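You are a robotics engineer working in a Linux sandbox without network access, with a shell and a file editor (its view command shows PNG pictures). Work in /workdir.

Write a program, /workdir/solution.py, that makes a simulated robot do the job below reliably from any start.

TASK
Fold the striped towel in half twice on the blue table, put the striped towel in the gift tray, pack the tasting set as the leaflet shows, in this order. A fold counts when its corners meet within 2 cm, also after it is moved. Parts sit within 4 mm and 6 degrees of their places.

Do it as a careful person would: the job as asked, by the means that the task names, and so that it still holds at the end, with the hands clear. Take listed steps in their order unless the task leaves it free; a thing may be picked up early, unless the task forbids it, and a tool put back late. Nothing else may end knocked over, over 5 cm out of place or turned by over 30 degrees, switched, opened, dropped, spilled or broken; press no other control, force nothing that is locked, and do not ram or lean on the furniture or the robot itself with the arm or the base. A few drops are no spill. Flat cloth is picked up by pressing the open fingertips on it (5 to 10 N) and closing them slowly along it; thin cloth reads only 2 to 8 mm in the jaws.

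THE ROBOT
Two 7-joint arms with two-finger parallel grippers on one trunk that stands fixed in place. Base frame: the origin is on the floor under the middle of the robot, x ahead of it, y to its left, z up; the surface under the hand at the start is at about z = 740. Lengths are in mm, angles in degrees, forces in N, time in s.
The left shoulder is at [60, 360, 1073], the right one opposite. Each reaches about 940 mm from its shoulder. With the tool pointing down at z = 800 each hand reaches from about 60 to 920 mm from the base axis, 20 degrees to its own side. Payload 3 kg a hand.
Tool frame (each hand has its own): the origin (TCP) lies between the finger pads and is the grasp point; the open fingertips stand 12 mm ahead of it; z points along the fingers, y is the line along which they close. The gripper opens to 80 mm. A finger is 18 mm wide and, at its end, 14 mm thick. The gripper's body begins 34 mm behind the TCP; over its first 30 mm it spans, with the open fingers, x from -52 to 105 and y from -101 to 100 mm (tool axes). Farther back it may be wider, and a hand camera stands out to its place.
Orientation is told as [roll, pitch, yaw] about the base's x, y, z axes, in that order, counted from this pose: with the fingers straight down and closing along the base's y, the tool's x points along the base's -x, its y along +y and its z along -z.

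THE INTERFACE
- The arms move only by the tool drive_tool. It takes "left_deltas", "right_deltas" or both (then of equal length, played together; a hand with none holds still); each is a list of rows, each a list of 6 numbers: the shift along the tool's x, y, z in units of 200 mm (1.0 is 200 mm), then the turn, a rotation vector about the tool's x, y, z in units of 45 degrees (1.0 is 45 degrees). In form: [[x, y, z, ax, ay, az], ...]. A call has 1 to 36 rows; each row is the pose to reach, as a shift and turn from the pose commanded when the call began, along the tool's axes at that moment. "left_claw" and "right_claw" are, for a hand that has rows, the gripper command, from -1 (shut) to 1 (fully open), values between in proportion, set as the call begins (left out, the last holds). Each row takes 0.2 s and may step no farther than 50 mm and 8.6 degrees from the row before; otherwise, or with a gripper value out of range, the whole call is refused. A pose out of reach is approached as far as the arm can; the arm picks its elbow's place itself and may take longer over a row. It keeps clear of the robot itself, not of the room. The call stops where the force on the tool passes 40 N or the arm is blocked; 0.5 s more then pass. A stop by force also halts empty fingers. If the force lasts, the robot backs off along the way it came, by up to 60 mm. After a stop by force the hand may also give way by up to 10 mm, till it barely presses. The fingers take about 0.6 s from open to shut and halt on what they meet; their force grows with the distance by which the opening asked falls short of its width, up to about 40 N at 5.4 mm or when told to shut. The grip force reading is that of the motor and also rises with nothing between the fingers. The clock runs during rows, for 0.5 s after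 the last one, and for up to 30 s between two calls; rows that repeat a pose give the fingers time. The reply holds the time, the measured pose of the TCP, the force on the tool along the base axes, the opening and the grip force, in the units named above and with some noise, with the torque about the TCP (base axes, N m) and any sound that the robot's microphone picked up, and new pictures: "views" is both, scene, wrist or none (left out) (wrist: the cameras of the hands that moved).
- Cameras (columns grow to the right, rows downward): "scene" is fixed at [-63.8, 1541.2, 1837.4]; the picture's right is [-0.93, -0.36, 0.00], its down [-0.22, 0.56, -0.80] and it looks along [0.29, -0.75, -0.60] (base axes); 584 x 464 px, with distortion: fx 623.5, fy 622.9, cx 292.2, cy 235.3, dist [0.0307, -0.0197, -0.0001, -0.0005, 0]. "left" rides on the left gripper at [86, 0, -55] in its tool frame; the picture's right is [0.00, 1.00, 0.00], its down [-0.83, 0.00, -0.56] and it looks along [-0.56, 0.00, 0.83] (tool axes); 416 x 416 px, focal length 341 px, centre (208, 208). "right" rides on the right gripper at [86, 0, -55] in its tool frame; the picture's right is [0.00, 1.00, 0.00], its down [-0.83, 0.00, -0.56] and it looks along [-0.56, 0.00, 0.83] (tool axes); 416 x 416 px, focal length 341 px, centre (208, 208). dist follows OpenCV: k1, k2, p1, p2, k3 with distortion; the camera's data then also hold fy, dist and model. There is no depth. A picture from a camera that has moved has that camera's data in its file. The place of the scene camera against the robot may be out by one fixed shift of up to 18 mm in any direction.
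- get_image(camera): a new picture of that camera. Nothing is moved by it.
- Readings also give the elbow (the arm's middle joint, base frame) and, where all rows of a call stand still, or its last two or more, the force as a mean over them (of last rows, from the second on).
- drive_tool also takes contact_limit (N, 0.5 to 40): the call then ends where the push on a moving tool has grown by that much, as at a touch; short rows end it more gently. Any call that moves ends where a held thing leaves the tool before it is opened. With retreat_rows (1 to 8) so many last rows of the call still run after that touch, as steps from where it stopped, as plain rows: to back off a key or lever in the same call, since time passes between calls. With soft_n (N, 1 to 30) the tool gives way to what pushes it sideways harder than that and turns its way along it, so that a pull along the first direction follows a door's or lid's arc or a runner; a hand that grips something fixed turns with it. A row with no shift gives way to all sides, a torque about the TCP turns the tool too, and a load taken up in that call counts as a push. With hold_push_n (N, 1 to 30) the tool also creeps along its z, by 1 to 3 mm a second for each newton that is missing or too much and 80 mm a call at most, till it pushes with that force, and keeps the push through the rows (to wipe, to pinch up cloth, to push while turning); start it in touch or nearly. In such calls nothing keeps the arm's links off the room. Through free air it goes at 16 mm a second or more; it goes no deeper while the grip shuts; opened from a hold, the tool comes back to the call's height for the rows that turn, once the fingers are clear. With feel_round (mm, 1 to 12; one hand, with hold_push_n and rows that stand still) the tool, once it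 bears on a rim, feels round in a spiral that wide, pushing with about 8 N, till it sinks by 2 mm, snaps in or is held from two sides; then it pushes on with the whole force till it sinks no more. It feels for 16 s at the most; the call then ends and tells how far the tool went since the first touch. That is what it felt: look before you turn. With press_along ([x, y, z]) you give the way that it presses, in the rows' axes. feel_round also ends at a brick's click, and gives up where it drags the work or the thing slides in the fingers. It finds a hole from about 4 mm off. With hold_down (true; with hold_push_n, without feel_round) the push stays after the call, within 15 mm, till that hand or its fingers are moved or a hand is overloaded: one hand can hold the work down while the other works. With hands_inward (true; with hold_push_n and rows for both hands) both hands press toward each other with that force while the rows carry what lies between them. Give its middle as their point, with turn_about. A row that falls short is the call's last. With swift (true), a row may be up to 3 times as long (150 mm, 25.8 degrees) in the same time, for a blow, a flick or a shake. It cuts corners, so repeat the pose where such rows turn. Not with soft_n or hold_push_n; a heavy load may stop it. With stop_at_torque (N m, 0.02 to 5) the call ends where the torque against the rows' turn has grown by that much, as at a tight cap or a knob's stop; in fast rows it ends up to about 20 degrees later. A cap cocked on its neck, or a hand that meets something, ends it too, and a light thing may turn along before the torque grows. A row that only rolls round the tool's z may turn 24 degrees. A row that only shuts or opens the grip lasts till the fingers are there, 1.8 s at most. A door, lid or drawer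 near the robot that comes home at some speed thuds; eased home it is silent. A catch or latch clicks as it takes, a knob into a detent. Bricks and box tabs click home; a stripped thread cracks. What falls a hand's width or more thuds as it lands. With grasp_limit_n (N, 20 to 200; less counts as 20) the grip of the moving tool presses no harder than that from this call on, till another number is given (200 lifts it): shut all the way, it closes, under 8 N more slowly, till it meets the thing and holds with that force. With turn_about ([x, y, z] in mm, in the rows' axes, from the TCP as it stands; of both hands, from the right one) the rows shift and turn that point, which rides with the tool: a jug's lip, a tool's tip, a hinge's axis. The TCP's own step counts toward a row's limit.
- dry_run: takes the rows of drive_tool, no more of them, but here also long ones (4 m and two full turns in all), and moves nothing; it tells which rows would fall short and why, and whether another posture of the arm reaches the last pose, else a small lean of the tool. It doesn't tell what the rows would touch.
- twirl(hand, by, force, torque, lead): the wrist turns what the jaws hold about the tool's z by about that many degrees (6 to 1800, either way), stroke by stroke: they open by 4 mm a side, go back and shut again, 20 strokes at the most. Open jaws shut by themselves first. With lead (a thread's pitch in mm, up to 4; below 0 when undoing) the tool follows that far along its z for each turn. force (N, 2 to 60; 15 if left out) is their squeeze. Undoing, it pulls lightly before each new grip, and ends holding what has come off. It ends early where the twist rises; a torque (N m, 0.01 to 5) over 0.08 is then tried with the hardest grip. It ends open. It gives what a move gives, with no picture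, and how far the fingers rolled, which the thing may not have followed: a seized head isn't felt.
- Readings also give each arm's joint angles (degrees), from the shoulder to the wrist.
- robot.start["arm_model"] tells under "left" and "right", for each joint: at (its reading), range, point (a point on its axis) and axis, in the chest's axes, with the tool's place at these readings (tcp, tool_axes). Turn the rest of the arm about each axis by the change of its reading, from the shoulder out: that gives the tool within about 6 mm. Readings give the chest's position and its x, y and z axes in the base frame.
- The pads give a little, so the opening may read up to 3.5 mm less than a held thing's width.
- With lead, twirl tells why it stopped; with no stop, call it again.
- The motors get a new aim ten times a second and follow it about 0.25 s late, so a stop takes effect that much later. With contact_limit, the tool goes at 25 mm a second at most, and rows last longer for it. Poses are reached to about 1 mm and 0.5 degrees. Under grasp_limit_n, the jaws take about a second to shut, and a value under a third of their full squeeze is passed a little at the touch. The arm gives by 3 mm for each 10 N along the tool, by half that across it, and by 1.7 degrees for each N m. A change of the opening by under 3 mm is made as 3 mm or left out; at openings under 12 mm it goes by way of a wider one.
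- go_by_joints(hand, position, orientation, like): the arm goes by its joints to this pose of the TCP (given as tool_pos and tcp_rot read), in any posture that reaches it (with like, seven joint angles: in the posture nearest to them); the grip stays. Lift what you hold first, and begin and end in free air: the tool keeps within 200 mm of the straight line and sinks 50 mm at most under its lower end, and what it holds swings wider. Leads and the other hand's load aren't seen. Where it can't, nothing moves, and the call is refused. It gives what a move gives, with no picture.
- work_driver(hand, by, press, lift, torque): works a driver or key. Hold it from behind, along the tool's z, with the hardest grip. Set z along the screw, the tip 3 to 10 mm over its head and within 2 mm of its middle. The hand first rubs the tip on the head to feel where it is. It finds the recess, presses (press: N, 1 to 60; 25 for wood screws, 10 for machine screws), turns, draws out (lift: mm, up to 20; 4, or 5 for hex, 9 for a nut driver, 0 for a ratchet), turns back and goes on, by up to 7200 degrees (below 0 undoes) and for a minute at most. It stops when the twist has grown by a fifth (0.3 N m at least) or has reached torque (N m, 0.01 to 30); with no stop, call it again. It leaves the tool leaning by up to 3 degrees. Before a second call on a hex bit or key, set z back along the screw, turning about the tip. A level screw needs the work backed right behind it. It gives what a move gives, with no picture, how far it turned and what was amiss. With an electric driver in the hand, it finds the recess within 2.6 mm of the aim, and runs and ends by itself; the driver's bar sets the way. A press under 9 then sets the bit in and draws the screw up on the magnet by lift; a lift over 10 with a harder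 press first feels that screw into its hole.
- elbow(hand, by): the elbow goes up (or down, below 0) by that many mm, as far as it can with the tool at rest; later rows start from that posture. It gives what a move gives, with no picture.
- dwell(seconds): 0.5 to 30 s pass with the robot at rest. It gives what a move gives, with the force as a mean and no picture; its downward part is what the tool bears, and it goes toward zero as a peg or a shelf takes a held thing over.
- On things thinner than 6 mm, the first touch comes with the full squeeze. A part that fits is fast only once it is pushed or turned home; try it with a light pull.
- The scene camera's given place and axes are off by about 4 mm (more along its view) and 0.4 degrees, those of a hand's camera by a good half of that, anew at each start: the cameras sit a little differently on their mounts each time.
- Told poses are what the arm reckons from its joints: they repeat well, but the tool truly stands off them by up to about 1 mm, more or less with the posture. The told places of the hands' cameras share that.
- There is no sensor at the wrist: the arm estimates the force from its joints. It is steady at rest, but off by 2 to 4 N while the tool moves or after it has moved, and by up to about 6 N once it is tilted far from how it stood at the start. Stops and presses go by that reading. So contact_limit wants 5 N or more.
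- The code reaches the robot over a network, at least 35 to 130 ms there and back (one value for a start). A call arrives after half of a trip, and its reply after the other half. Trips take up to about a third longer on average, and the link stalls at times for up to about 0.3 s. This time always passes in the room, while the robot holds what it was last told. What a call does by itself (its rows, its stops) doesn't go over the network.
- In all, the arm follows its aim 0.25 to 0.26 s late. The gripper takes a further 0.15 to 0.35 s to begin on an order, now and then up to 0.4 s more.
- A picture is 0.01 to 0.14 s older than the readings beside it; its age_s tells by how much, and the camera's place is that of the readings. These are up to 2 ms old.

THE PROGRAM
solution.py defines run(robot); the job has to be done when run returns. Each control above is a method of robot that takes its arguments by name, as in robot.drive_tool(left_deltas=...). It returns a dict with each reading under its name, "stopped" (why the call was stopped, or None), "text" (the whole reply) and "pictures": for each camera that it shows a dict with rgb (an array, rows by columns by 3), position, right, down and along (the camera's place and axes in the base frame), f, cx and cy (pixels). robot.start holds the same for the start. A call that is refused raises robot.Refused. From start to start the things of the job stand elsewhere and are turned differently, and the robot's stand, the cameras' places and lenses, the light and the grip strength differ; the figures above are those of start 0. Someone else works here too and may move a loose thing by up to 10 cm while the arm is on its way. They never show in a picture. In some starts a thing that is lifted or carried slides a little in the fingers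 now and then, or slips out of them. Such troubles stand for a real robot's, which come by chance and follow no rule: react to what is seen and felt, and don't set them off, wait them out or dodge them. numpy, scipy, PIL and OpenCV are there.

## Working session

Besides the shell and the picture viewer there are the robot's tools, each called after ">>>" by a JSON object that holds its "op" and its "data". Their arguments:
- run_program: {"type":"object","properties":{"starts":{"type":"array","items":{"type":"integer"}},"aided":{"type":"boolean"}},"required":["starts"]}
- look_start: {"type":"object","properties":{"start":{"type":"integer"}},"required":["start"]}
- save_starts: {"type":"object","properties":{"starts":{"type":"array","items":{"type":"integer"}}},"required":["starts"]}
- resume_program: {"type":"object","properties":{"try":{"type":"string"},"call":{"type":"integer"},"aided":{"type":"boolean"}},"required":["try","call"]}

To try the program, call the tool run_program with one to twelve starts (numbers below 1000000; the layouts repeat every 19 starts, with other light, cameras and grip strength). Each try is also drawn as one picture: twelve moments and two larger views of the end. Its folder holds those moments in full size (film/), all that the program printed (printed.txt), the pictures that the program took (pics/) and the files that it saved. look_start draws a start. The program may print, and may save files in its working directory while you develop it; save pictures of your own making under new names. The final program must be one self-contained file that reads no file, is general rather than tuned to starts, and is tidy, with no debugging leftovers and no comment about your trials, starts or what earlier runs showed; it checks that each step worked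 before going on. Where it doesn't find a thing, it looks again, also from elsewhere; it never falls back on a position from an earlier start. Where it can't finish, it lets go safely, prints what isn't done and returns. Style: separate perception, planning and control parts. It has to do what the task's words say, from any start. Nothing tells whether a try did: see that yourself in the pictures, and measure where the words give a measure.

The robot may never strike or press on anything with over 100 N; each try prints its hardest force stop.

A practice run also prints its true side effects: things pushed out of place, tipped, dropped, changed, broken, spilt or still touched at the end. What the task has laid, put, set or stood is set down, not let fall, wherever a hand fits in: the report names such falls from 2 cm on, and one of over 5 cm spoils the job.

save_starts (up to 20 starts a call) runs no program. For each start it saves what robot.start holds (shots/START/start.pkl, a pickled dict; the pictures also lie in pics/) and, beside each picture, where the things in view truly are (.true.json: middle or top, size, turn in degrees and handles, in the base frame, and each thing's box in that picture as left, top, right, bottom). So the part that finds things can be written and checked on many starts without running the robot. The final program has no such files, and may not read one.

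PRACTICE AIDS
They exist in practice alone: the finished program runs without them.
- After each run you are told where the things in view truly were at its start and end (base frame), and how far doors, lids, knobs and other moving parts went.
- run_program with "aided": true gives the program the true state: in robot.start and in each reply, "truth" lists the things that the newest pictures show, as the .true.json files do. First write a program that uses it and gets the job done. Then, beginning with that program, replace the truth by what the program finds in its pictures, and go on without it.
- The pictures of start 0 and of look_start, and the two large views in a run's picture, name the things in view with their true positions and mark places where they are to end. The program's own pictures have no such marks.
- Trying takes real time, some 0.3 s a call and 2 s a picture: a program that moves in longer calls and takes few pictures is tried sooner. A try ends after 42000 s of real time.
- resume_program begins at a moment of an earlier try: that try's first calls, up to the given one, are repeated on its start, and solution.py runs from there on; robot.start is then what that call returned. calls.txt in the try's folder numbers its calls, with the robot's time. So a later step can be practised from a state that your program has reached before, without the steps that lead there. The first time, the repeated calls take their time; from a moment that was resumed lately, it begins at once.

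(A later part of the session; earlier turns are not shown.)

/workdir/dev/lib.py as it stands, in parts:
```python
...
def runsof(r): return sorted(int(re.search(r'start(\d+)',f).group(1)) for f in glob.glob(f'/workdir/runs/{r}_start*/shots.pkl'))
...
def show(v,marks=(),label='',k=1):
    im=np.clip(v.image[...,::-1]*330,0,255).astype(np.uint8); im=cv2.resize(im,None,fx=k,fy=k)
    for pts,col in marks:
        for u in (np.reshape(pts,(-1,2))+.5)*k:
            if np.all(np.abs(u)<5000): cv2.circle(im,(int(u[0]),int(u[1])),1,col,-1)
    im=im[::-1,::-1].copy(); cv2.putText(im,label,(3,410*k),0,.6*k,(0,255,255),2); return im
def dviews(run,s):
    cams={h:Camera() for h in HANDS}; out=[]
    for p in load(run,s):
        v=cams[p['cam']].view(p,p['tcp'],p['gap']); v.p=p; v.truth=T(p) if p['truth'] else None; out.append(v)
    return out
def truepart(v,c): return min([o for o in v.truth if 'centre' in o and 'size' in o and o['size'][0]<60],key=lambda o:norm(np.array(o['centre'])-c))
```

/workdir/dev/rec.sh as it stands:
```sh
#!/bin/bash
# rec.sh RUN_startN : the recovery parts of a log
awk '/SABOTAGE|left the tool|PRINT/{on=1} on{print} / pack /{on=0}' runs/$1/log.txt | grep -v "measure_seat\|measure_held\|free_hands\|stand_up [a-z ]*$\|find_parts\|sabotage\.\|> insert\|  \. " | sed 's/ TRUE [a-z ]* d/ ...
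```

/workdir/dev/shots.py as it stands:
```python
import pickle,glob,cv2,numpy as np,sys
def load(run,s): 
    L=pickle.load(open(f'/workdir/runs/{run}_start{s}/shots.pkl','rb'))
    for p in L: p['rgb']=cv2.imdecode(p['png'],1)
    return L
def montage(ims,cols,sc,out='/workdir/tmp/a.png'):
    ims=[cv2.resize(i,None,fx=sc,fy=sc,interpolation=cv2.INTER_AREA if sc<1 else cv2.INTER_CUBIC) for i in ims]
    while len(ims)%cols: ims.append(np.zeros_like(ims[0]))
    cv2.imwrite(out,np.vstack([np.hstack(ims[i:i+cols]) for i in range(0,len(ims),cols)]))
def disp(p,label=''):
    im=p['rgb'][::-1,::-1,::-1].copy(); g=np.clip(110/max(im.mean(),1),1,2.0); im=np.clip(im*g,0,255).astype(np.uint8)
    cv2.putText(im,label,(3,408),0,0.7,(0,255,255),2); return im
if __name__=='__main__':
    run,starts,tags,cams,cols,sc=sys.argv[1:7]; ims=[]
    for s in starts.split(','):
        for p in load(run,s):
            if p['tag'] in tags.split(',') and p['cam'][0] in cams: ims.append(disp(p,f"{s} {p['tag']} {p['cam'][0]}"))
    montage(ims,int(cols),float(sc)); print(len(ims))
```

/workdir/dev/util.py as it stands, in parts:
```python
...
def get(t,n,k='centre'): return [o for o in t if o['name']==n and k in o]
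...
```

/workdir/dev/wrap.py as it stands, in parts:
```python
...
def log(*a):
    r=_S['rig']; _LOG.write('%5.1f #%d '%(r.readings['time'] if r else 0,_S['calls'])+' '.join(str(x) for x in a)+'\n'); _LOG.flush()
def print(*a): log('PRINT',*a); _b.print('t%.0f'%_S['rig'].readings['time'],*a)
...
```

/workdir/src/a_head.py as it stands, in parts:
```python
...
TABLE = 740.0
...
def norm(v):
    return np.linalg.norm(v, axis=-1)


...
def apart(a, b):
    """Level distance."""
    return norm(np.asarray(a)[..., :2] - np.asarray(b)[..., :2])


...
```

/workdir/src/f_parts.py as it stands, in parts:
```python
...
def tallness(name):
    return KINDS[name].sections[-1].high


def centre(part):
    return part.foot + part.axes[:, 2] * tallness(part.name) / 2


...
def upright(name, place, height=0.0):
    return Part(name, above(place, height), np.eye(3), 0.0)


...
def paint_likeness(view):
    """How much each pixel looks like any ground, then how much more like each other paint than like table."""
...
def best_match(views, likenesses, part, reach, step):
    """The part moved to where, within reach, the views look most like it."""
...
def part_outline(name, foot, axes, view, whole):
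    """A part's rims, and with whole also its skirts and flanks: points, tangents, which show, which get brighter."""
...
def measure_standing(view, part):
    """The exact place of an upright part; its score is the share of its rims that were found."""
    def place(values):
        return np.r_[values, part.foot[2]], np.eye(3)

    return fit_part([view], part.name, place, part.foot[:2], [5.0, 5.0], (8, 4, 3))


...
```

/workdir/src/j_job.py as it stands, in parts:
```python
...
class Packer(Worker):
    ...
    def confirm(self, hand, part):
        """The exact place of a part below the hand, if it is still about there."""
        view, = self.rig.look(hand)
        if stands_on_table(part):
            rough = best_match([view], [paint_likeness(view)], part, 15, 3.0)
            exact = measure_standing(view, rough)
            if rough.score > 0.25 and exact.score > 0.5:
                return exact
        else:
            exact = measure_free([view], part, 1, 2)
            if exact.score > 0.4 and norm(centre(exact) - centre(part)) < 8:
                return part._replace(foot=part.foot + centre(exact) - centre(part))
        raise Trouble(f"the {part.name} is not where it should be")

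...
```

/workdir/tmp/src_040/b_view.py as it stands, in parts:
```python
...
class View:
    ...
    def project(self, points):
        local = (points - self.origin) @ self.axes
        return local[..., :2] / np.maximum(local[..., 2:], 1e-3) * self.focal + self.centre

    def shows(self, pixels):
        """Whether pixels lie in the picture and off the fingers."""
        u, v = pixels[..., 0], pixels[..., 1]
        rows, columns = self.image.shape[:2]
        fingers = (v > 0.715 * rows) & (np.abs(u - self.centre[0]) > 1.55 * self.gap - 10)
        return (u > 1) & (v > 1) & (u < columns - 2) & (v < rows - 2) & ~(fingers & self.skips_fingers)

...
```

```bash
cd /workdir; grep -n "" runs/042_start161/log.txt | sed -n '1,200p' | grep -A40 "pick green caddy" | head -60 | cut -c1-200; cat > /tmp/q.py <<'E'
exec(open('/workdir/dev/lib.py').read())
V=dviews('042',161)
for v in V:
    if 'confirm' in v.p['tag'] and 70<v.p['call']<125: print(v.p['call'],v.p['tag'],v.p['cam'],v.tool[0].round(),v.gap)
E
python3 /tmp/q.py
```

```text
44:141.1 #63 > pick green caddy (left yaw -27 pitch 0 cost 0)
45:145.4 #65   confirm green caddy [561.9 300.5   0. ] tilt 0.0 sc 0.86 moved 0.5 TRUE tea caddy d[-0.9, 0.5, 0.0] tilt 0 
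46:147.5 #67   confirm green caddy [561.6 300.6   0. ] tilt 0.0 sc 0.92 moved 0.4 TRUE tea caddy d[-0.6, 0.4, 0.0] tilt 0 
47:150.6 #69   feel False z 49.9 off [-0.4, 0.1, -0.1] j [3, 135, -2, 21, -18] 
48:152.3 #70 > set_down left [564.0, 114.0, 740.0]
49:155.2 #72   measure_held green caddy [564.2 113.7  21.7] tilt 0.5 sc 0.73 moved [0.1, -0.0, 0.0] TRUE tea caddy d[-0.0, 0.5, 0.3] tilt 0 
50:158.0 #73   feel True z 49.8 off [0.6, -0.1, 5.1] j [8, 123, -9, 26, -13] 
51:160.1 #75 > pick green caddy (right yaw 63 pitch 0 cost 0)
52:168.8 #78   confirm green caddy [564.6 114.    0. ] tilt 0.0 sc 0.97 moved 0.4 TRUE tea caddy d[0.4, 1.0, 0.0] tilt 0 
53:170.8 #80 PRINT Trying again: the green caddy is not where it should be.
54:170.8 #80 > free_hands
55:185.5 #87   find_parts cup [655 306] 0.77; red lid [424 308] 0.75; green caddy [565 114] 0.75 (1.2s)
56:185.5 #87   spot green caddy c[565 114  32] t0 dir 0 sc 0.50 TRUE tea caddy d[0.2, 0.7, 0.0] tilt 0 (3.9s)
57:185.5 #87 > pick green caddy (right yaw 63 pitch 0 cost 0)
58:200.7 #90   confirm green caddy [564.4 113.7   0. ] tilt 0.0 sc 0.97 moved 0.7 TRUE tea caddy d[0.6, 1.3, 0.0] tilt 0 
59:202.5 #92 PRINT Trying again: the green caddy is not where it should be.
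60:202.5 #92 > free_hands
61:217.2 #99   find_parts cup [655 306] 0.77; red lid [424 308] 0.75; green caddy [565 114] 0.74 (1.3s)
62:217.2 #99   spot green caddy c[564 114  32] t0 dir 0 sc 0.54 TRUE tea caddy d[0.5, 0.6, 0.0] tilt 0 (4.4s)
63:217.2 #99 > pick green caddy (right yaw 63 pitch 0 cost 0)
64:232.7 #102   confirm green caddy [564.4 113.9   0. ] tilt 0.0 sc 0.92 moved 0.6 TRUE tea caddy d[0.6, 1.1, 0.0] tilt 0 
65:234.5 #104 PRINT Trying again: the green caddy is not where it should be.
66:234.5 #104 > free_hands
67:248.4 #110   straighten left [-6, -38, 0, 152, 0, 65, 0]
68:253.7 #113   find_parts cup [655 306] 0.78; red lid [424 308] 0.75; green caddy [565 114] 0.75 (1.3s)
69:253.7 #113   spot green caddy c[564 115  32] t0 dir 0 sc 0.53 TRUE tea caddy d[0.6, 0.4, 0.0] tilt 0 (4.5s)
70:253.7 #113 > pick green caddy (right yaw 63 pitch 0 cost 0)
71:269.4 #116   confirm green caddy [564.5 113.8   0. ] tilt 0.0 sc 0.93 moved 0.8 TRUE tea caddy d[0.5, 1.2, 0.0] tilt 0 
72:271.2 #118 PRINT Trying again: the green caddy is not where it should be.
73:271.2 #118 > free_hands
74:285.8 #125   find_parts cup [655 306] 0.77; red lid [424 308] 0.76; green caddy [565 114] 0.74 (1.1s)
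75:285.8 #125   spot green caddy c[565 114  32] t0 dir 0 sc 0.50 TRUE tea caddy d[0.2, 0.8, 0.0] tilt 0 (3.8s)
76:285.8 #125 > pick green caddy (right yaw 63 pitch 0 cost 0)
77:300.6 #128   confirm green caddy [564.5 113.8   0. ] tilt 0.0 sc 0.92 moved 0.5 TRUE tea caddy d[0.5, 1.2, 0.0] tilt 0 
78:302.4 #130 PRINT Trying again: the green caddy is not where it should be.
79:302.4 #130 > free_hands
80:317.0 #137   find_parts cup [655 306] 0.77; red lid [424 308] 0.76; green caddy [565 114] 0.74 (1.2s)
81:317.0 #137   spot green caddy c[565 115  32] t0 dir 0 sc 0.50 TRUE tea caddy d[0.4, 0.4, 0.0] tilt 0 (4.1s)
82:317.0 #137 > pick green caddy (right yaw 63 pitch 0 cost 0)
83:332.2 #140   confirm green caddy [564.8 113.9   0. ] tilt 0.0 sc 0.94 moved 0.7 TRUE tea caddy d[0.2, 1.1, 0.0] tilt 0 
84:334.0 #142 PRINT Trying again: the green caddy is not where it should be.
85:334.0 #142 > free_hands
86:347.9 #148   straighten left [-6, -38, 0, 152, 0, 65, 0]
87:353.3 #151   find_parts cup [655 306] 0.77; red lid [424 308] 0.74; green caddy [565 114] 0.72 (1.3s)
88:353.3 #151   spot green caddy c[565 114  32] t0 dir 0 sc 0.50 TRUE tea caddy d[0.4, 0.5, 0.0] tilt 0 (4.6s)
89:353.3 #151 > pick green caddy (right yaw 63 pitch 0 cost 0)
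90:369.1 #154   confirm green caddy [564.7 114.    0. ] tilt 0.0 sc 0.97 moved 0.5 TRUE tea caddy d[0.3, 1.0, 0.0] tilt 0 
91:370.9 #156 PRINT Trying again: the green caddy is not where it should be.
92:370.9 #156 > free_hands
93:385.4 #163   find_parts cup [655 306] 0.78; red lid [424 308] 0.76; green caddy [565 114] 0.73 (1.1s)
94:385.4 #163   spot green caddy c[565 114  32] t0 dir 0 sc 0.51 TRUE tea caddy d[-0.1, 0.6, 0.0] tilt 0 (4.0s)
95:385.4 #163 > pick green caddy (right yaw 63 pitch 0 cost 0)
96:400.5 #166   confirm green caddy [564.7 114.1   0. ] tilt 0.0 sc 0.90 moved 0.5 TRUE tea caddy d[0.3, 0.9, 0.0] tilt 0 
97:402.5 #168 PRINT Trying again: the green caddy is not where it should be.
98:402.5 #168 > free_hands
99:417.1 #175   find_parts cup [655 306] 0.77; red lid [424 308] 0.75; green caddy [565 114] 0.75 (1.1s)
100:417.1 #175   spot green caddy c[564 115  32] t0 dir 0 sc 0.55 TRUE tea caddy d[0.9, 0.4, 0.0] tilt 0 (4.0s)
101:417.1 #175 > pick green caddy (right yaw 63 pitch 0 cost 0)
102:432.0 #178   confirm green caddy [564.3 113.8   0. ] tilt 0.0 sc 0.96 moved 0.9 TRUE tea caddy d[0.7, 1.2, 0.0] tilt 0 
103:433.8 #180   confirm green caddy [564.3 114.3   0. ] tilt 0.0 sc 0.54 moved 0.6 TRUE tea caddy d[0.7, 0.7, 0.0] tilt 0 
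78 confirm/pick/pack right [565. 114. 884.] 64.2
80 confirm/pick/pack right [565. 114. 828.] 64.2
90 confirm/pick/pack right [566. 114. 885.] 64.2
92 confirm/pick/pack right [564. 113. 828.] 64.2
102 confirm/pick/pack right [567. 113. 884.] 64.2
104 confirm/pick/pack right [565. 114. 828.] 64.2
116 confirm/pick/pack right [563. 114. 884.] 64.2
118 confirm/pick/pack right [564. 114. 828.] 64.2
```

```bash
cd /workdir; cat > /tmp/q.py <<'E'
exec(open('/workdir/dev/lib.py').read())
V=dviews('042',161); ims=[]
for v in V:
    if v.p['call'] in (78,80,67,92,180):
        o=truepart(v,np.r_[v.tool[0][:2],772]); part=upright('green caddy',o['centre'])
        rough=best_match([v],[paint_likeness(v)],part,15,3.); ex=measure_standing(v,rough)
        print(v.p['call'],rough.score,rough.foot-part.foot,ex.score,ex.foot-part.foot)
        pts,_,sh,_=part_outline(part.name,part.foot,part.axes,v,False)
        ims.append(show(v,[(v.project(pts[::6]),(0,0,255))],str(v.p['call'])))
cv2.imwrite('tmp/a.png',np.hstack(ims[:4]))
E
python3 /tmp/q.py
```

```text
67 0.7244273242658177 [0. 0. 0.] 0.9305555555555556 [ 0.57 -0.43  0.  ]
78 0.7644350983223944 [0. 0. 0.] 0.9722222222222222 [-0.41 -1.04  0.  ]
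80 0.7093521686770474 [0. 0. 0.] 0.4722222222222222 [-1.05 -0.73  0.  ]
92 0.7107980479731146 [0. 0. 0.] 0.4583333333333333 [-0.86 -1.03  0.  ]
180 0.7141298214400015 [0. 0. 0.] 0.5555555555555556 [-0.55 -0.64  0.  ]
```

View /workdir/tmp/a.png

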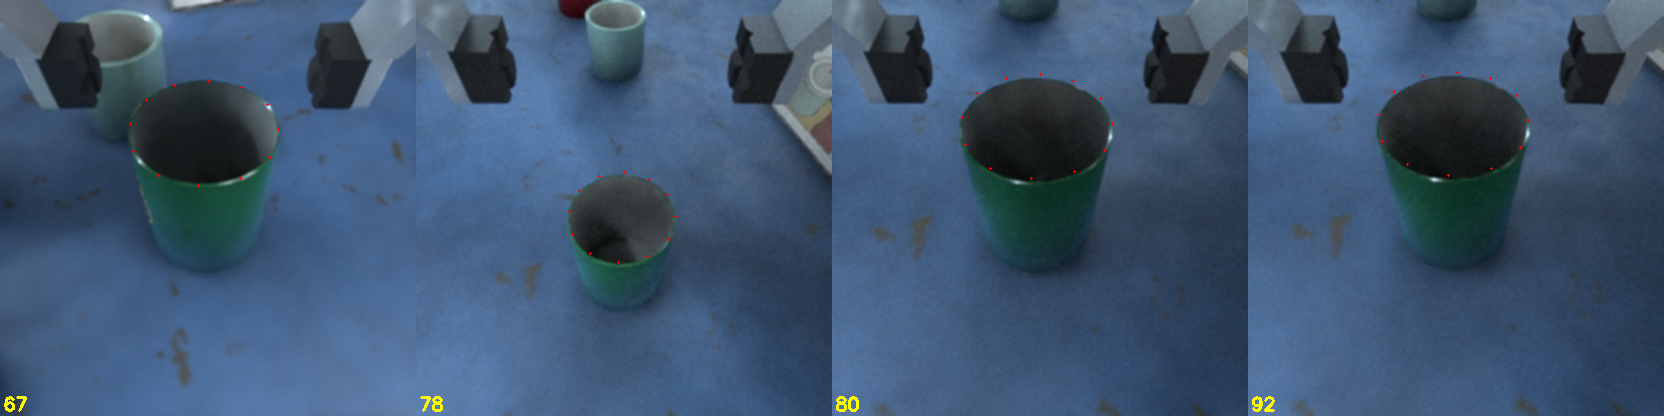

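```bash
cd /workdir; cat > /tmp/q.py <<'E'
exec(open('/workdir/dev/lib.py').read())
import sys
rows=[]
for run in sys.argv[1:]:
  for s in runsof(run):
    txt=open(f'runs/{run}_start{s}/log.txt').read().split('\n')
    picks=[(int(m.group(1)),m.group(2)) for l in txt for m in [re.match(r'\s*\S+ #(\d+) > pick (.*) \(',l)] if m]
    for v in dviews(run,s):
        if not v.p['tag'].startswith('confirm'): continue
        name=[n for c,n in picks if c<v.p['call']][-1]
        o=truepart(v,v.tool[0]+v.tool[1][:,2]*50)
        if o.get('tilt',0)>5 or abs(o['centre'][2]-TABLE-tallness(name)/2)>2: continue
        part=upright(name,o['centre'])
        if not v.shows(v.project(centre(part))): continue
        rough=best_match([v],[paint_likeness(v)],part._replace(foot=part.foot+(1.4,-1.2,0)),15,3.); ex=measure_standing(v,rough)
        d=norm(v.origin-centre(part))
        rows.append((run,s,v.p['call'],name,(v.tool[0][2]-TABLE-tallness(name))<50,rough.score,ex.score,apart(ex.foot,part.foot),o['name']))
pickle.dump(rows,open('tmp/conf_%s.pkl'%sys.argv[1],'wb'))
E
(python3 /tmp/q.py 040 & python3 /tmp/q.py 042; wait); python3 - <<'E'
import pickle,numpy as np
R=pickle.load(open('/workdir/tmp/conf_040.pkl','rb'))+pickle.load(open('/workdir/tmp/conf_042.pkl','rb'))
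for n in sorted({r[3] for r in R}):
    for near in(False,True):
        L=[r for r in R if r[3]==n and r[4]==near]
        print(n,near,len(L),'rough',np.percentile([r[5] for r in L],[0,10,50]).round(2),'exact',np.percentile([r[6] for r in L],[0,10,50]).round(2),'err',np.percentile([r[7] for r in L],[50,90,100]).round(1))
for r in R:
    if (r[5]<.35 or r[6]<.55) and r[1]!=161: print(r[:5],np.round(r[5:8],2),r[8])
E
```

```text
Traceback (most recent call last):
  File "/tmp/q.py", line 11, in <module>
    o=truepart(v,v.tool[0]+v.tool[1][:,2]*50)
  File "<string>", line 37, in truepart
TypeError: 'NoneType' object is not iterable
Traceback (most recent call last):
  File "<stdin>", line 2, in <module>
FileNotFoundError: [Errno 2] No such file or directory: '/workdir/tmp/conf_040.pkl'
```

```bash
cd /workdir; for s in 152 153 156 158 159 160 162; do echo == $s; grep -B3 "not where it should" runs/042_start$s/log.txt | grep -v "^--\|find_parts" | cut -c1-170 | head -12; grep MOVED runs/042_start$s/log.txt | cut -c1-140 | head -8; done
```

```text
== 152
146.9 #63   confirm green caddy [565.1 344.9   0. ] tilt 0.0 sc 0.90 moved 0.1 TRUE tea caddy d[-0.1, 0.1, 0.0] tilt 0 
148.2 #64   MOVED tea caddy [565.0, 345.0, 772.0] [506.0, 336.0, 772.0] tilt 0 [array([566., 344., 828.])] ['move', 'pick', 'pack']
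149.0 #65   MOVED tea caddy [506.0, 336.0, 772.0] [467.0, 330.0, 772.0] tilt 0 [array([565., 344., 827.])] ['stay', 'look', 'confirm']
149.0 #65 PRINT Trying again: the green caddy is not where it should be.
148.2 #64   MOVED tea caddy [565.0, 345.0, 772.0] [506.0, 336.0, 772.0] tilt 0 [array([566., 344., 828.])] ['move', 'pick', 'pack']
149.0 #65   MOVED tea caddy [506.0, 336.0, 772.0] [467.0, 330.0, 772.0] tilt 0 [array([565., 344., 827.])] ['stay', 'look', 'confirm']
210.2 #93   MOVED tea caddy [403.0, -455.0, 855.0] [403.0, -455.0, 796.0] tilt 0 [array([ 403., -455.,  873.])] ['stay', 'pack', 'keep_at']
502.5 #224   MOVED caddy lid [375.0, -260.0, 860.0] [360.0, -324.0, 786.0] tilt 90 [array([ 373., -328.,  886.])] ['move', 'pack', 'keep_at'
579.2 #251   MOVED caddy lid [366.0, -85.0, 768.0] [360.0, -95.0, 767.0] tilt 89 [array([358., -81., 770.])] ['stay', 'set_jaws', 'release']
580.5 #252   MOVED caddy lid [360.0, -95.0, 767.0] [352.0, -110.0, 767.0] tilt 90 [array([338., -69., 824.])] ['move', 'release', 'stand_up'
741.4 #317   MOVED cup infuser [425.0, -190.0, 806.0] [424.0, -195.0, 760.0] tilt 0 [array([ 390., -276.,  878.])] ['move', 'pack', 'keep_at
== 153
314.5 #162   straighten right [-30, -30, 4, 147, 2, 62, -1]
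323.7 #166   confirm red caddy [582.3 114.2   0. ] tilt 0.0 sc 0.88 moved 1.5 TRUE tea caddy d[-0.3, -0.2, 0.0] tilt 0 
324.8 #167   MOVED tea caddy [582.0, 114.0, 772.0] [529.0, 64.0, 772.0] tilt 0 [array([582., 115., 828.])] ['move', 'pick', 'pack']
325.6 #168 PRINT Trying again: the red caddy is not where it should be.
 52.5 #29   MOVED tea caddy [708.0, 240.0, 781.0] [706.0, 243.0, 772.0] tilt 0 [array([708., 240., 800.])] ['stay', 'set_jaws', 'release']
324.8 #167   MOVED tea caddy [582.0, 114.0, 772.0] [529.0, 64.0, 772.0] tilt 0 [array([582., 115., 828.])] ['move', 'pick', 'pack']
422.6 #215   MOVED tasting cup [557.0, -377.0, 810.0] [550.0, -314.0, 765.0] tilt 89 [array([ 558., -377.,  827.])] ['stay', 'pack', 'keep_a
579.0 #287   MOVED caddy lid [407.0, -530.0, 877.0] [475.0, -462.0, 760.0] tilt 1 [array([ 406., -529.,  883.])] ['stay', 'pack', 'keep_at']
700.3 #345   MOVED caddy lid [557.0, -379.0, 792.0] [546.0, -353.0, 767.0] tilt 90 [array([ 557., -379.,  798.])] ['stay', 'pack', 'keep_at'
== 156
674.2 #354   feel True z 23.3 off [0.2, -0.6, 5.2] j [3, 122, -4, 23, -16] 
676.6 #356 > pick cup lid (right yaw 63 pitch 0 cost 0)
686.7 #359   confirm cup lid [564.6 112.9   0. ] tilt 0.0 sc 0.99 moved 0.6 TRUE cup lid d[0.4, 1.1, -0.5] tilt 0 
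688.6 #361 PRINT Trying again: the cup lid is not where it should be.
721.7 #374   examine cup lid c[564 114  12] t0 dir 0 sc 0.77 TRUE cup lid d[0.5, -0.2, -0.5] tilt 0 
721.7 #374 > pick cup lid (right yaw 63 pitch 0 cost 0)
739.5 #378   confirm cup lid [564.6 113.1   0. ] tilt 0.0 sc 0.97 moved 1.1 TRUE cup lid d[0.4, 0.9, -0.5] tilt 0 
741.4 #380 PRINT Trying again: the cup lid is not where it should be.
240.9 #117   MOVED tea caddy [421.0, 113.0, 772.0] [436.0, -28.0, 772.0] tilt 0 [array([ 438., -122.,  809.])] ['move', 'travel', 'pack']
326.9 #163   MOVED tea caddy [619.0, 96.0, 772.0] [627.0, 39.0, 772.0] tilt 0 [array([616., -51., 809.])] ['move', 'travel', 'pack']
405.9 #207   MOVED tasting cup [655.0, 41.0, 765.0] [654.0, 31.0, 765.0] tilt 0 [array([616., -59., 799.])] ['move', 'travel', 'insert']
== 158
160.5 #74   find_tray Tray(middle=array([ 600.7, -601.5]), row=175.23872382052704) 
160.5 #74   lies_in_tray share_in_tray 1.0 TRUE [[696, -358, 749], [688, -358, 752], [695, -361, 746], [697, -361, 748]] pairs 9 3 all 10 
160.5 #74 > pick green caddy (left yaw -24 pitch 0 cost 0)
165.4 #76 PRINT Trying again: the green caddy is not where it should be.
558.6 #276 > stand_up red lid
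558.6 #276 > pick red lid (right yaw 56 pitch 49 cost 63)
565.4 #278   confirm red lid [ 606.4 -594.7   74.6] tilt 119.2 sc 0.23 moved 0.8 TRUE caddy lid d[-3.0, -1.8, 1.8] tilt 79 
567.4 #280 PRINT Trying again: the red lid is not where it should be.
604.5 #294   examine red lid c[ 599 -601   72] t90 dir 50 sc 0.26 TRUE caddy lid d[0.5, -1.5, -0.1] tilt 79 (2.3s)
604.5 #294 > stand_up red lid
604.5 #294 > pick red lid (right yaw 230 pitch 49 cost 36)
617.5 #297 PRINT Trying again: the red lid is not where it should be.
278.3 #133   MOVED tea caddy [574.0, -464.0, 794.0] [580.0, -491.0, 781.0] tilt 0 [array([ 571., -599.,  873.])] ['move', 'pack', 'keep_at']
526.5 #263   MOVED caddy lid [574.0, -601.0, 880.0] [599.0, -603.0, 812.0] tilt 79 [array([ 574., -600.,  886.])] ['stay', 'pack', 'keep_at'
666.7 #318   MOVED caddy lid [663.0, -613.0, 805.0] [656.0, -607.0, 806.0] tilt 11 [array([ 609., -594.,  825.])] ['stay', 'set_jaws', 'pick
== 159
140.0 #61   confirm green caddy [755.2 238.4   0. ] tilt 0.0 sc 0.88 moved 1.7 TRUE tea caddy d[0.8, 0.6, 0.0] tilt 0 
141.5 #62   MOVED tea caddy [756.0, 239.0, 772.0] [813.0, 232.0, 772.0] tilt 0 [array([756., 238., 828.])] ['move', 'pick', 'pack']
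142.3 #63   MOVED tea caddy [813.0, 232.0, 772.0] [832.0, 230.0, 772.0] tilt 0 [array([755., 238., 828.])] ['stay', 'look', 'confirm']
142.3 #63 PRINT Trying again: the green caddy is not where it should be.
1011.9 #424   measure_held red lid [ 472.3 -142.7   23.3] tilt 12.1 sc 0.00 moved [0.1, 0.1, 0.1] TRUE tea caddy d[-38.5, -142.8, 4.9] tilt 0 
1015.2 #425   feel True z 12.4 off [1.3, -0.0, 2.7] j [-11, 139, 21, 14, -35] 
1019.2 #429 > pick red lid (right yaw 48 pitch 0 cost 0)
1022.8 #431 PRINT Trying again: the red lid is not where it should be.
1059.1 #445 > stand_up red lid
1059.1 #445 > pick red lid (right yaw -26 pitch 0 cost 1)
1069.1 #447   confirm red lid [ 569.5 -291.4   51.1] tilt 144.2 sc 0.19 moved 3.9 TRUE tea caddy d[-9.3, -1.3, -5.8] tilt 71 
1070.9 #449 PRINT Trying again: the red lid is not where it should be.
141.5 #62   MOVED tea caddy [756.0, 239.0, 772.0] [813.0, 232.0, 772.0] tilt 0 [array([756., 238., 828.])] ['move', 'pick', 'pack']
142.3 #63   MOVED tea caddy [813.0, 232.0, 772.0] [832.0, 230.0, 772.0] tilt 0 [array([755., 238., 828.])] ['stay', 'look', 'confirm']
178.9 #79   MOVED tea caddy [460.0, -223.0, 813.0] [465.0, -266.0, 794.0] tilt 9 [array([ 467., -290.,  873.])] ['move', 'pack', 'keep_at']
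341.2 #144   MOVED tea caddy [524.0, -208.0, 826.0] [536.0, -152.0, 766.0] tilt 87 [array([ 536., -268.,  866.])] ['move', 'pack', 'keep_at'
== 160
221.0 #105   confirm red caddy [599.8 114.7   0. ] tilt 0.0 sc 0.93 moved 0.9 TRUE tea caddy d[0.2, 0.3, 0.0] tilt 0 
222.0 #106   MOVED tea caddy [600.0, 115.0, 772.0] [603.0, 38.0, 772.0] tilt 0 [array([600., 115., 828.])] ['move', 'pick', 'pack']
222.8 #107   MOVED tea caddy [603.0, 38.0, 772.0] [604.0, 23.0, 772.0] tilt 0 [array([600., 115., 828.])] ['stay', 'look', 'confirm']
222.8 #107 PRINT Trying again: the red caddy is not where it should be.
555.3 #241 > stand_up cup
555.3 #241 > pick cup (right yaw -0 pitch 0 cost 0)
563.5 #243   confirm cup [ 524.6 -502.4   62.1] tilt 153.0 sc 0.26 moved 2.9 TRUE tasting cup d[1.0, 1.5, -9.8] tilt 89 
565.2 #245 PRINT Trying again: the cup is not where it should be.
596.0 #257 > stand_up cup
596.0 #257 > pick cup (right yaw 30 pitch 0 cost 46)
603.2 #259   confirm cup [ 526.7 -510.    62.5] tilt 155.3 sc 0.26 moved 2.8 TRUE tasting cup d[1.2, 3.8, -9.8] tilt 89 
604.9 #261 PRINT Trying again: the cup is not where it should be.
222.0 #106   MOVED tea caddy [600.0, 115.0, 772.0] [603.0, 38.0, 772.0] tilt 0 [array([600., 115., 828.])] ['move', 'pick', 'pack']
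222.8 #107   MOVED tea caddy [603.0, 38.0, 772.0] [604.0, 23.0, 772.0] tilt 0 [array([600., 115., 828.])] ['stay', 'look', 'confirm']
265.6 #124   MOVED tea caddy [509.0, -489.0, 853.0] [538.0, -507.0, 783.0] tilt 52 [array([ 511., -489.,  870.])] ['stay', 'pack', 'keep_at'
520.5 #228   MOVED tasting cup [573.0, -510.0, 847.0] [537.0, -501.0, 770.0] tilt 89 [array([ 573., -510.,  862.])] ['stay', 'pack', 'keep_a
== 162
234.1 #104   straighten right [-7, -37, 0, 152, 0, 65, 0]
242.8 #108   confirm red caddy [600.7 113.6   0. ] tilt 0.0 sc 0.88 moved 0.3 TRUE tea caddy d[-0.7, -0.6, 0.0] tilt 0 
244.0 #109   MOVED tea caddy [600.0, 113.0, 772.0] [558.0, 72.0, 772.0] tilt 0 [array([601., 114., 829.])] ['move', 'pick', 'pack']
244.8 #110 PRINT Trying again: the red caddy is not where it should be.
244.0 #109   MOVED tea caddy [600.0, 113.0, 772.0] [558.0, 72.0, 772.0] tilt 0 [array([601., 114., 829.])] ['move', 'pick', 'pack']
287.4 #127   MOVED tea caddy [721.0, -261.0, 857.0] [709.0, -307.0, 778.0] tilt 71 [array([ 782., -381.,  874.])] ['move', 'pack', 'keep_at'
```

```bash
cd /workdir; sed -i "s/if not v.p\['tag'\].startswith('confirm'): continue/if not v.p['tag'].startswith('confirm') or not v.truth: continue/" /tmp/q.py; (python3 /tmp/q.py 040 & python3 /tmp/q.py 042; wait); cat > /tmp/q2.py <<'E'
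import pickle,numpy as np
R=pickle.load(open('/workdir/tmp/conf_040.pkl','rb'))+pickle.load(open('/workdir/tmp/conf_042.pkl','rb'))
for n in sorted({r[3] for r in R}):
    for near in(False,True):
        L=[r for r in R if r[3]==n and r[4]==near]
        print(n,near,len(L),'rough',np.percentile([r[5] for r in L],[0,10,50]).round(2),'exact',np.percentile([r[6] for r in L],[0,10,50]).round(2),'err',np.percentile([r[7] for r in L],[50,90,100]).round(1))
for r in R:
    if (r[5]<.35 or r[6]<.55) and r[1]!=161: print(r[:5],np.round(r[5:8],2),r[8])
E
python3 /tmp/q2.py
```

```text
cup False 40 rough [0.62 0.65 0.69] exact [0.68 0.83 0.91] err [0.7 1.2 1.3]
cup True 39 rough [0.48 0.56 0.65] exact [0.38 0.71 0.78] err [0.7 1.2 2.4]
cup lid False 17 rough [0.77 0.81 0.86] exact [0.77 0.85 0.97] err [0.8 1.3 1.7]
cup lid True 17 rough [0.49 0.61 0.74] exact [0.52 0.64 0.74] err [0.7 1.7 2.9]
green caddy False 66 rough [0.4  0.7  0.74] exact [0.76 0.84 0.92] err [1.  1.4 2.4]
green caddy True 63 rough [0.13 0.61 0.69] exact [0.1  0.49 0.85] err [ 0.9  1.7 13.5]
green lid False 29 rough [0.64 0.66 0.71] exact [0.9  0.91 0.96] err [0.6 1.3 1.5]
green lid True 29 rough [0.53 0.59 0.66] exact [0.79 0.89 0.94] err [0.7 1.3 1.6]
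infuser False 21 rough [0.65 0.68 0.75] exact [0.88 0.92 0.97] err [0.7 1.1 1.2]
infuser True 21 rough [0.55 0.62 0.71] exact [0.81 0.88 0.92] err [0.7 1.1 1.5]
red caddy False 49 rough [0.65 0.73 0.77] exact [0.71 0.83 0.9 ] err [0.7 1.4 2.1]
red caddy True 49 rough [0.09 0.66 0.75] exact [0.11 0.79 0.88] err [ 0.6  1.4 15.4]
red lid False 36 rough [0.66 0.68 0.74] exact [0.85 0.95 0.96] err [0.6 1.1 1.3]
red lid True 36 rough [0.49 0.64 0.69] exact [0.8  0.86 0.97] err [0.6 1.2 1.4]
('040', 136, 103, 'green caddy', np.True_) [0.35 0.16 7.63] tea caddy
('042', 153, 168, 'red caddy', np.True_) [ 0.3   0.11 15.36] tea caddy
('042', 156, 361, 'cup lid', np.True_) [0.64 0.52 2.91] cup lid
('042', 159, 63, 'green caddy', np.True_) [ 0.31  0.1  13.54] tea caddy
('042', 160, 107, 'red caddy', np.True_) [ 0.09  0.14 12.46] tea caddy
('042', 163, 66, 'green caddy', np.True_) [ 0.13  0.19 11.73] tea caddy
```

```bash
cd /workdir; sed -i 's/if rough.score > 0.25 and exact.score > 0.5:/if rough.score > 0.25 and exact.score > 0.3:/' src/j_job.py; grep -n "" runs/042_start163/log.txt | sed -n '44,100p' | grep -v "  \. " | cut -c1-260
```

```text
44:143.5 #64   confirm green caddy [546.7 451.9   0. ] tilt 0.0 sc 0.92 moved 0.5 TRUE tea caddy d[0.3, 0.1, 0.0] tilt 0 
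45:145.1 #65   MOVED tea caddy [547.0, 452.0, 772.0] [560.0, 511.0, 772.0] tilt 0 [array([547., 452., 827.])] ['move', 'pick', 'pack']
46:145.8 #66   MOVED tea caddy [560.0, 511.0, 772.0] [565.0, 533.0, 772.0] tilt 0 [array([547., 452., 827.])] ['stay', 'look', 'confirm']
47:145.8 #66 PRINT Trying again: the green caddy is not where it should be.
48:145.8 #66 > free_hands
49:156.8 #72   find_parts cup lid [645 552] 0.76; green lid [388 412] 0.73; red lid [394 333] 0.73; red caddy [662 378] 0.72; infuser [305 402] 0.72; green caddy [565 534] 0.69 (1.7s)
50:156.8 #72   spot green caddy c[567 533  32] t0 dir 0 sc 0.54 TRUE tea caddy d[-1.5, -0.1, 0.0] tilt 0 (5.5s)
51:156.8 #72 > pick green caddy (left yaw -1 pitch 0 cost 0)
52:167.6 #74   confirm green caddy [565.4 532.5   0. ] tilt 0.0 sc 0.89 moved 1.3 TRUE tea caddy d[-0.4, 0.5, 0.0] tilt 0 
53:169.5 #76   confirm green caddy [565.1 532.8   0. ] tilt 0.0 sc 0.83 moved 0.4 TRUE tea caddy d[-0.1, 0.2, 0.0] tilt 0 
54:172.4 #78   feel False z 49.7 off [-0.1, 0.0, -0.3] j [0, 129, 0, 23, -19] 
55:174.1 #79 SABOTAGE green caddy towel
56:186.4 #81   !  ['left hand out of reach, approached as far as the arm can: row 23 (row 23: the arm is stretched; short by 23.0 mm and 1.0 degrees)'] [([520.7, -204.9, 832.2], [47, 76, 13, 27, -14, 97, -1])] ['move', 'travel', 'pack', 'keep_at']
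57:186.4 #81 PRINT Trying again: a pose is out of reach.
58:186.4 #81 > free_hands
59:188.2 #82 > set_down left [528.0, -120.0, 740.0]
60:191.0 #84   measure_held green caddy [ 519.3 -103.6   27.8] tilt 20.6 sc 0.94 moved [0.7, -0.3, 0.3] TRUE tea caddy d[0.8, -0.2, 0.3] tilt 20 
61:194.0 #85   feel True z 50.6 off [1.2, 0.2, 5.3] j [16, 94, -18, 43, -9] 
62:198.7 #89 > pick green caddy (left yaw -66 pitch 0 cost 0)
63:201.0 #91   confirm green caddy [ 527.6 -118.5    0. ] tilt 0.0 sc 0.88 moved 1.0 TRUE tea caddy d[0.4, -0.5, 0.0] tilt 0 
64:203.0 #93   confirm green caddy [ 527.9 -118.7    0. ] tilt 0.0 sc 0.89 moved 0.4 TRUE tea caddy d[0.1, -0.3, 0.0] tilt 0 
65:205.9 #95   feel False z 49.2 off [-0.7, -0.1, -0.8] j [16, 97, -18, 39, -9] 
66:207.6 #96 > insert (left yaw -130 pitch 0 cost 1)
67:212.2 #98   measure_held green caddy [ 282.  -328.    83.1] tilt 0.2 sc 0.93 moved [-0.3, -1.2, -0.2] TRUE tea caddy d[1.0, -1.1, -0.1] tilt 0 
68:212.2 #98   measure_seat [ 305.3 -299.5] sup 1.00 
69:217.4 #101   feel True z 54.2 off [-0.1, 0.3, 3.8] j [47, 84, -51, 56, -34] 
70:232.3 #104   straighten left [-19, -38, 11, 152, 8, 65, -6]
71:239.0 #106   !  ['left hand out of reach, approached as far as the arm can: row 30 (row 30: the arm would meet the other arm; short by 23.0 mm and 3.0 degrees)'] [([282.4, -305.0, 871.4], [41, 47, 38, 88, -33, 55, -37])] ['move', 'travel', 'finish', 'pack']
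72:239.0 #106 PRINT Trying again: a pose is out of reach.
73:239.0 #106 > free_hands
74:244.6 #109   straighten right [-40, 2, -12, 114, 0, 63, 0]
75:252.5 #111   straighten left [-7, -37, 0, 152, 0, 65, 0]
76:264.7 #116   spot green caddy c[ 309 -303   48] t0 dir 0 sc 0.21 TRUE tea caddy d[-2.5, 2.7, -11.5] tilt 0 (7.1s)
77:287.4 #121   straighten right [-7, -37, 0, 152, 0, 65, 0]
78:294.9 #124   examine green caddy c[ 307 -301   38] t0 dir 0 sc 0.27 TRUE tea caddy d[-1.2, 1.1, -1.3] tilt 0 (2.5s)
79:311.9 #126   straighten right [-41, -17, 0, 135, 0, 61, 0]
80:326.0 #129   straighten left [-7, -38, 0, 152, 0, 65, 0]
81:335.2 #132   !  ['left hand out of reach, approached as far as the arm can: row 30 (row 30: the arm would meet the other arm; short by 11.0 mm and 1.0 degrees)'] [([284.7, -315.5, 868.2], [36, 54, 48, 83, -43, 61, -34])] ['move', 'travel', 'finish', 'pack']
82:335.2 #132 PRINT Trying again: a pose is out of reach.
83:335.2 #132 > free_hands
84:349.7 #135   straighten left [-23, -39, 14, 152, 10, 66, -9]
85:360.8 #140   spot green caddy c[ 310 -302   50] t0 dir 0 sc 0.20 TRUE tea caddy d[-3.6, 1.9, -12.7] tilt 0 (7.1s)
86:383.6 #145   straighten right [-7, -37, 0, 152, 0, 65, 0]
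87:391.0 #148   examine green caddy c[ 307 -301   39] t0 dir 0 sc 0.26 TRUE tea caddy d[-1.2, 1.0, -1.7] tilt 0 (2.2s)
88:407.6 #150   straighten right [-42, -17, 1, 135, 0, 61, 0]
89:422.0 #153   straighten left [-7, -38, 0, 152, 0, 65, 0]
90:431.2 #156   !  ['left hand out of reach, approached as far as the arm can: row 30 (row 30: the arm would meet the other arm; short by 11.0 mm and 1.0 degrees)'] [([281.8, -315.6, 869.8], [35, 55, 48, 84, -44, 61, -34])] ['move', 'travel', 'finish', 'pack']
91:431.2 #156 PRINT Trying again: a pose is out of reach.
92:431.2 #156 > free_hands
93:446.0 #159   straighten left [-22, -39, 14, 152, 9, 66, -8]
94:457.1 #164   spot green caddy c[ 309 -302   49] t0 dir 0 sc 0.21 TRUE tea caddy d[-3.1, 2.2, -12.2] tilt 0 (6.5s)
95:479.2 #169   straighten right [-7, -38, 0, 152, 0, 64, 0]
96:486.6 #172   examine green caddy c[ 307 -301   39] t0 dir 0 sc 0.26 TRUE tea caddy d[-1.1, 0.8, -1.7] tilt 0 (2.1s)
97:503.1 #174   straighten right [-40, -17, 0, 135, 0, 61, 0]
98:517.7 #177   straighten left [-7, -37, 0, 152, 0, 65, 0]
99:526.9 #180   !  ['left hand out of reach, approached as far as the arm can: row 30 (row 30: the arm would meet the other arm; short by 11.0 mm and 1.0 degrees)'] [([282.9, -315.5, 868.9], [35, 55, 49, 84, -45, 61, -33])] ['move', 'travel', 'finish', 'pack']
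100:526.9 #180 PRINT Trying again: a pose is out of reach.
```

```bash
cd /workdir; grep -c "insert (left" runs/04[02]*/log.txt runs/03[5-9]*/log.txt 2>/dev/null | grep -v ":0"; dev/rec.sh 042_start162 190 | sed -n '8,48p'
```

```text
runs/040_start151/log.txt:1
runs/042_start152/log.txt:4
runs/042_start154/log.txt:5
runs/042_start157/log.txt:4
runs/042_start159/log.txt:3
runs/042_start163/log.txt:1
287.4 #127 MOVED tea caddy [721,-261,857] [709,-307,778] tilt 71 ['move','pack','keep_at']
303.1 #135 spot red caddy c[ 709 -309 41] t71 dir -169 sc 0.38 d[-0.4,2.8,-3.4] tilt 71 (7.6s)
326.1 #141 examine red caddy c[ 709 -307 39] t71 dir -168 sc 0.32 d[-0.3,0.8,-0.7] tilt 71 (2.5s)
326.1 #141 > pick red caddy (right yaw 12 pitch -24 cost 331)
335.2 #143 confirm red caddy [ 737.4 -300.8 28.5] tilt 70.9 sc 0.32 moved 1.5 d[1.2,1,-1] tilt 71 
337.1 #145 confirm red caddy [ 737.1 -300.9 28.5] tilt 70.9 sc 0.32 moved 0.3 d[1.5,1,-1] tilt 71 
339.4 #147 feel True z 80.5 off [-12.3,-2.6,32] j [7,126,18,-1,-25] 
339.4 #147 PRINT Trying again: the fingers met something at the red caddy.
350.6 #153 spot red caddy c[ 710 -308 41] t71 dir -169 sc 0.42 d[-0.8,1.5,-2.7] tilt 71 (7.2s)
373.3 #159 examine red caddy c[ 710 -306 39] t71 dir -168 sc 0.33 d[-0.9,0.4,-0.9] tilt 71 (2.3s)
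373.3 #159 > pick red caddy (right yaw 12 pitch -24 cost 326)
382 #161 confirm red caddy [ 738.5 -300.6 28.4] tilt 71 sc 0.33 moved 1 d[0.1,0.8,-0.8] tilt 71 
383.9 #163 confirm red caddy [ 738. -300.6 28.4] tilt 71 sc 0.33 moved 0.5 d[0.6,0.7,-0.8] tilt 71 
386.3 #165 feel True z 80.7 off [-13.1,-3.1,32.4] j [5,125,26,-1,-32] 
386.3 #165 PRINT Trying again: the fingers met something at the red caddy.
392.6 #168 straighten right [-7,-38,0,152,0,65,0]
401.2 #173 spot red caddy c[ 710 -307 41] t71 dir -169 sc 0.41 d[-0,1.3,-2.8] tilt 71 (7.4s)
424 #179 examine red caddy c[ 710 -306 39] t71 dir -168 sc 0.33 d[-0,0.4,-0.5] tilt 71 (2.4s)
424 #179 > pick red caddy (right yaw 12 pitch -24 cost 324)
433.3 #180 straighten right [-7,-37,0,152,0,65,0]
437.3 #183 confirm red caddy [ 738.8 -300.8 28.4] tilt 71.2 sc 0.33 moved 1 d[0.9,0.8,-0.7] tilt 71 
439.4 #185 confirm red caddy [ 738.4 -300.8 28.5] tilt 71.2 sc 0.33 moved 0.4 d[1.3,0.9,-0.8] tilt 71 
441.7 #187 feel True z 80.2 off [-13.8,-2.3,31.9] j [7,126,11,-1,-19] 
441.7 #187 PRINT Trying again: the fingers met something at the red caddy.
452.8 #193 spot red caddy c[ 712 -307 40] t71 dir -169 sc 0.40 d[-0.6,1.1,-1.7] tilt 71 (6.6s)
474.8 #199 examine red caddy c[ 711 -306 39] t71 dir -169 sc 0.33 d[-0.5,0.3,-0.7] tilt 71 (2.5s)
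474.8 #199 > pick red caddy (right yaw 11 pitch -24 cost 300)
483.8 #201 confirm red caddy [ 740. -300.8 28.5] tilt 71.2 sc 0.33 moved 1.3 d[0.7,0.8,-0.8] tilt 71 
485.9 #203 confirm red caddy [ 739.5 -301. 28.5] tilt 71.2 sc 0.33 moved 0.5 d[1.2,1,-0.8] tilt 71 
488.2 #205 feel True z 81.1 off [-12.9,-2.9,32.8] j [5,125,18,-1,-24] 
488.2 #205 PRINT Trying again: the fingers met something at the red caddy.
499.3 #211 spot red caddy c[ 712 -307 41] t71 dir -169 sc 0.41 d[-0.8,1.4,-3.2] tilt 71 (7.3s)
522 #217 examine red caddy c[ 712 -306 39] t71 dir -169 sc 0.33 d[-0.8,0.4,-1] tilt 71 (2.3s)
522 #217 > pick red caddy (right yaw 11 pitch -24 cost 290)
530.6 #219 confirm red caddy [ 740.3 -301. 28.7] tilt 71.1 sc 0.33 moved 1.4 d[0.4,0.9,-1] tilt 71 
532.6 #221 confirm red caddy [ 739.7 -301.2 28.5] tilt 71.1 sc 0.33 moved 0.6 d[1,1.1,-0.9] tilt 71 
534.8 #223 feel True z 81 off [-13.7,-2.2,32.6] j [3,125,24,0,-29] 
534.8 #223 PRINT Trying again: the fingers met something at the red caddy.
545.9 #229 spot red caddy c[ 713 -307 41] t71 dir -170 sc 0.40 d[-0.2,1.4,-2.7] tilt 71 (7.3s)
568.5 #235 examine red caddy c[ 713 -306 39] t71 dir -169 sc 0.32 d[-0,0.4,-1.1] tilt 71 (2.2s)
568.5 #235 > pick red caddy (right yaw 11 pitch -24 cost 270)
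```

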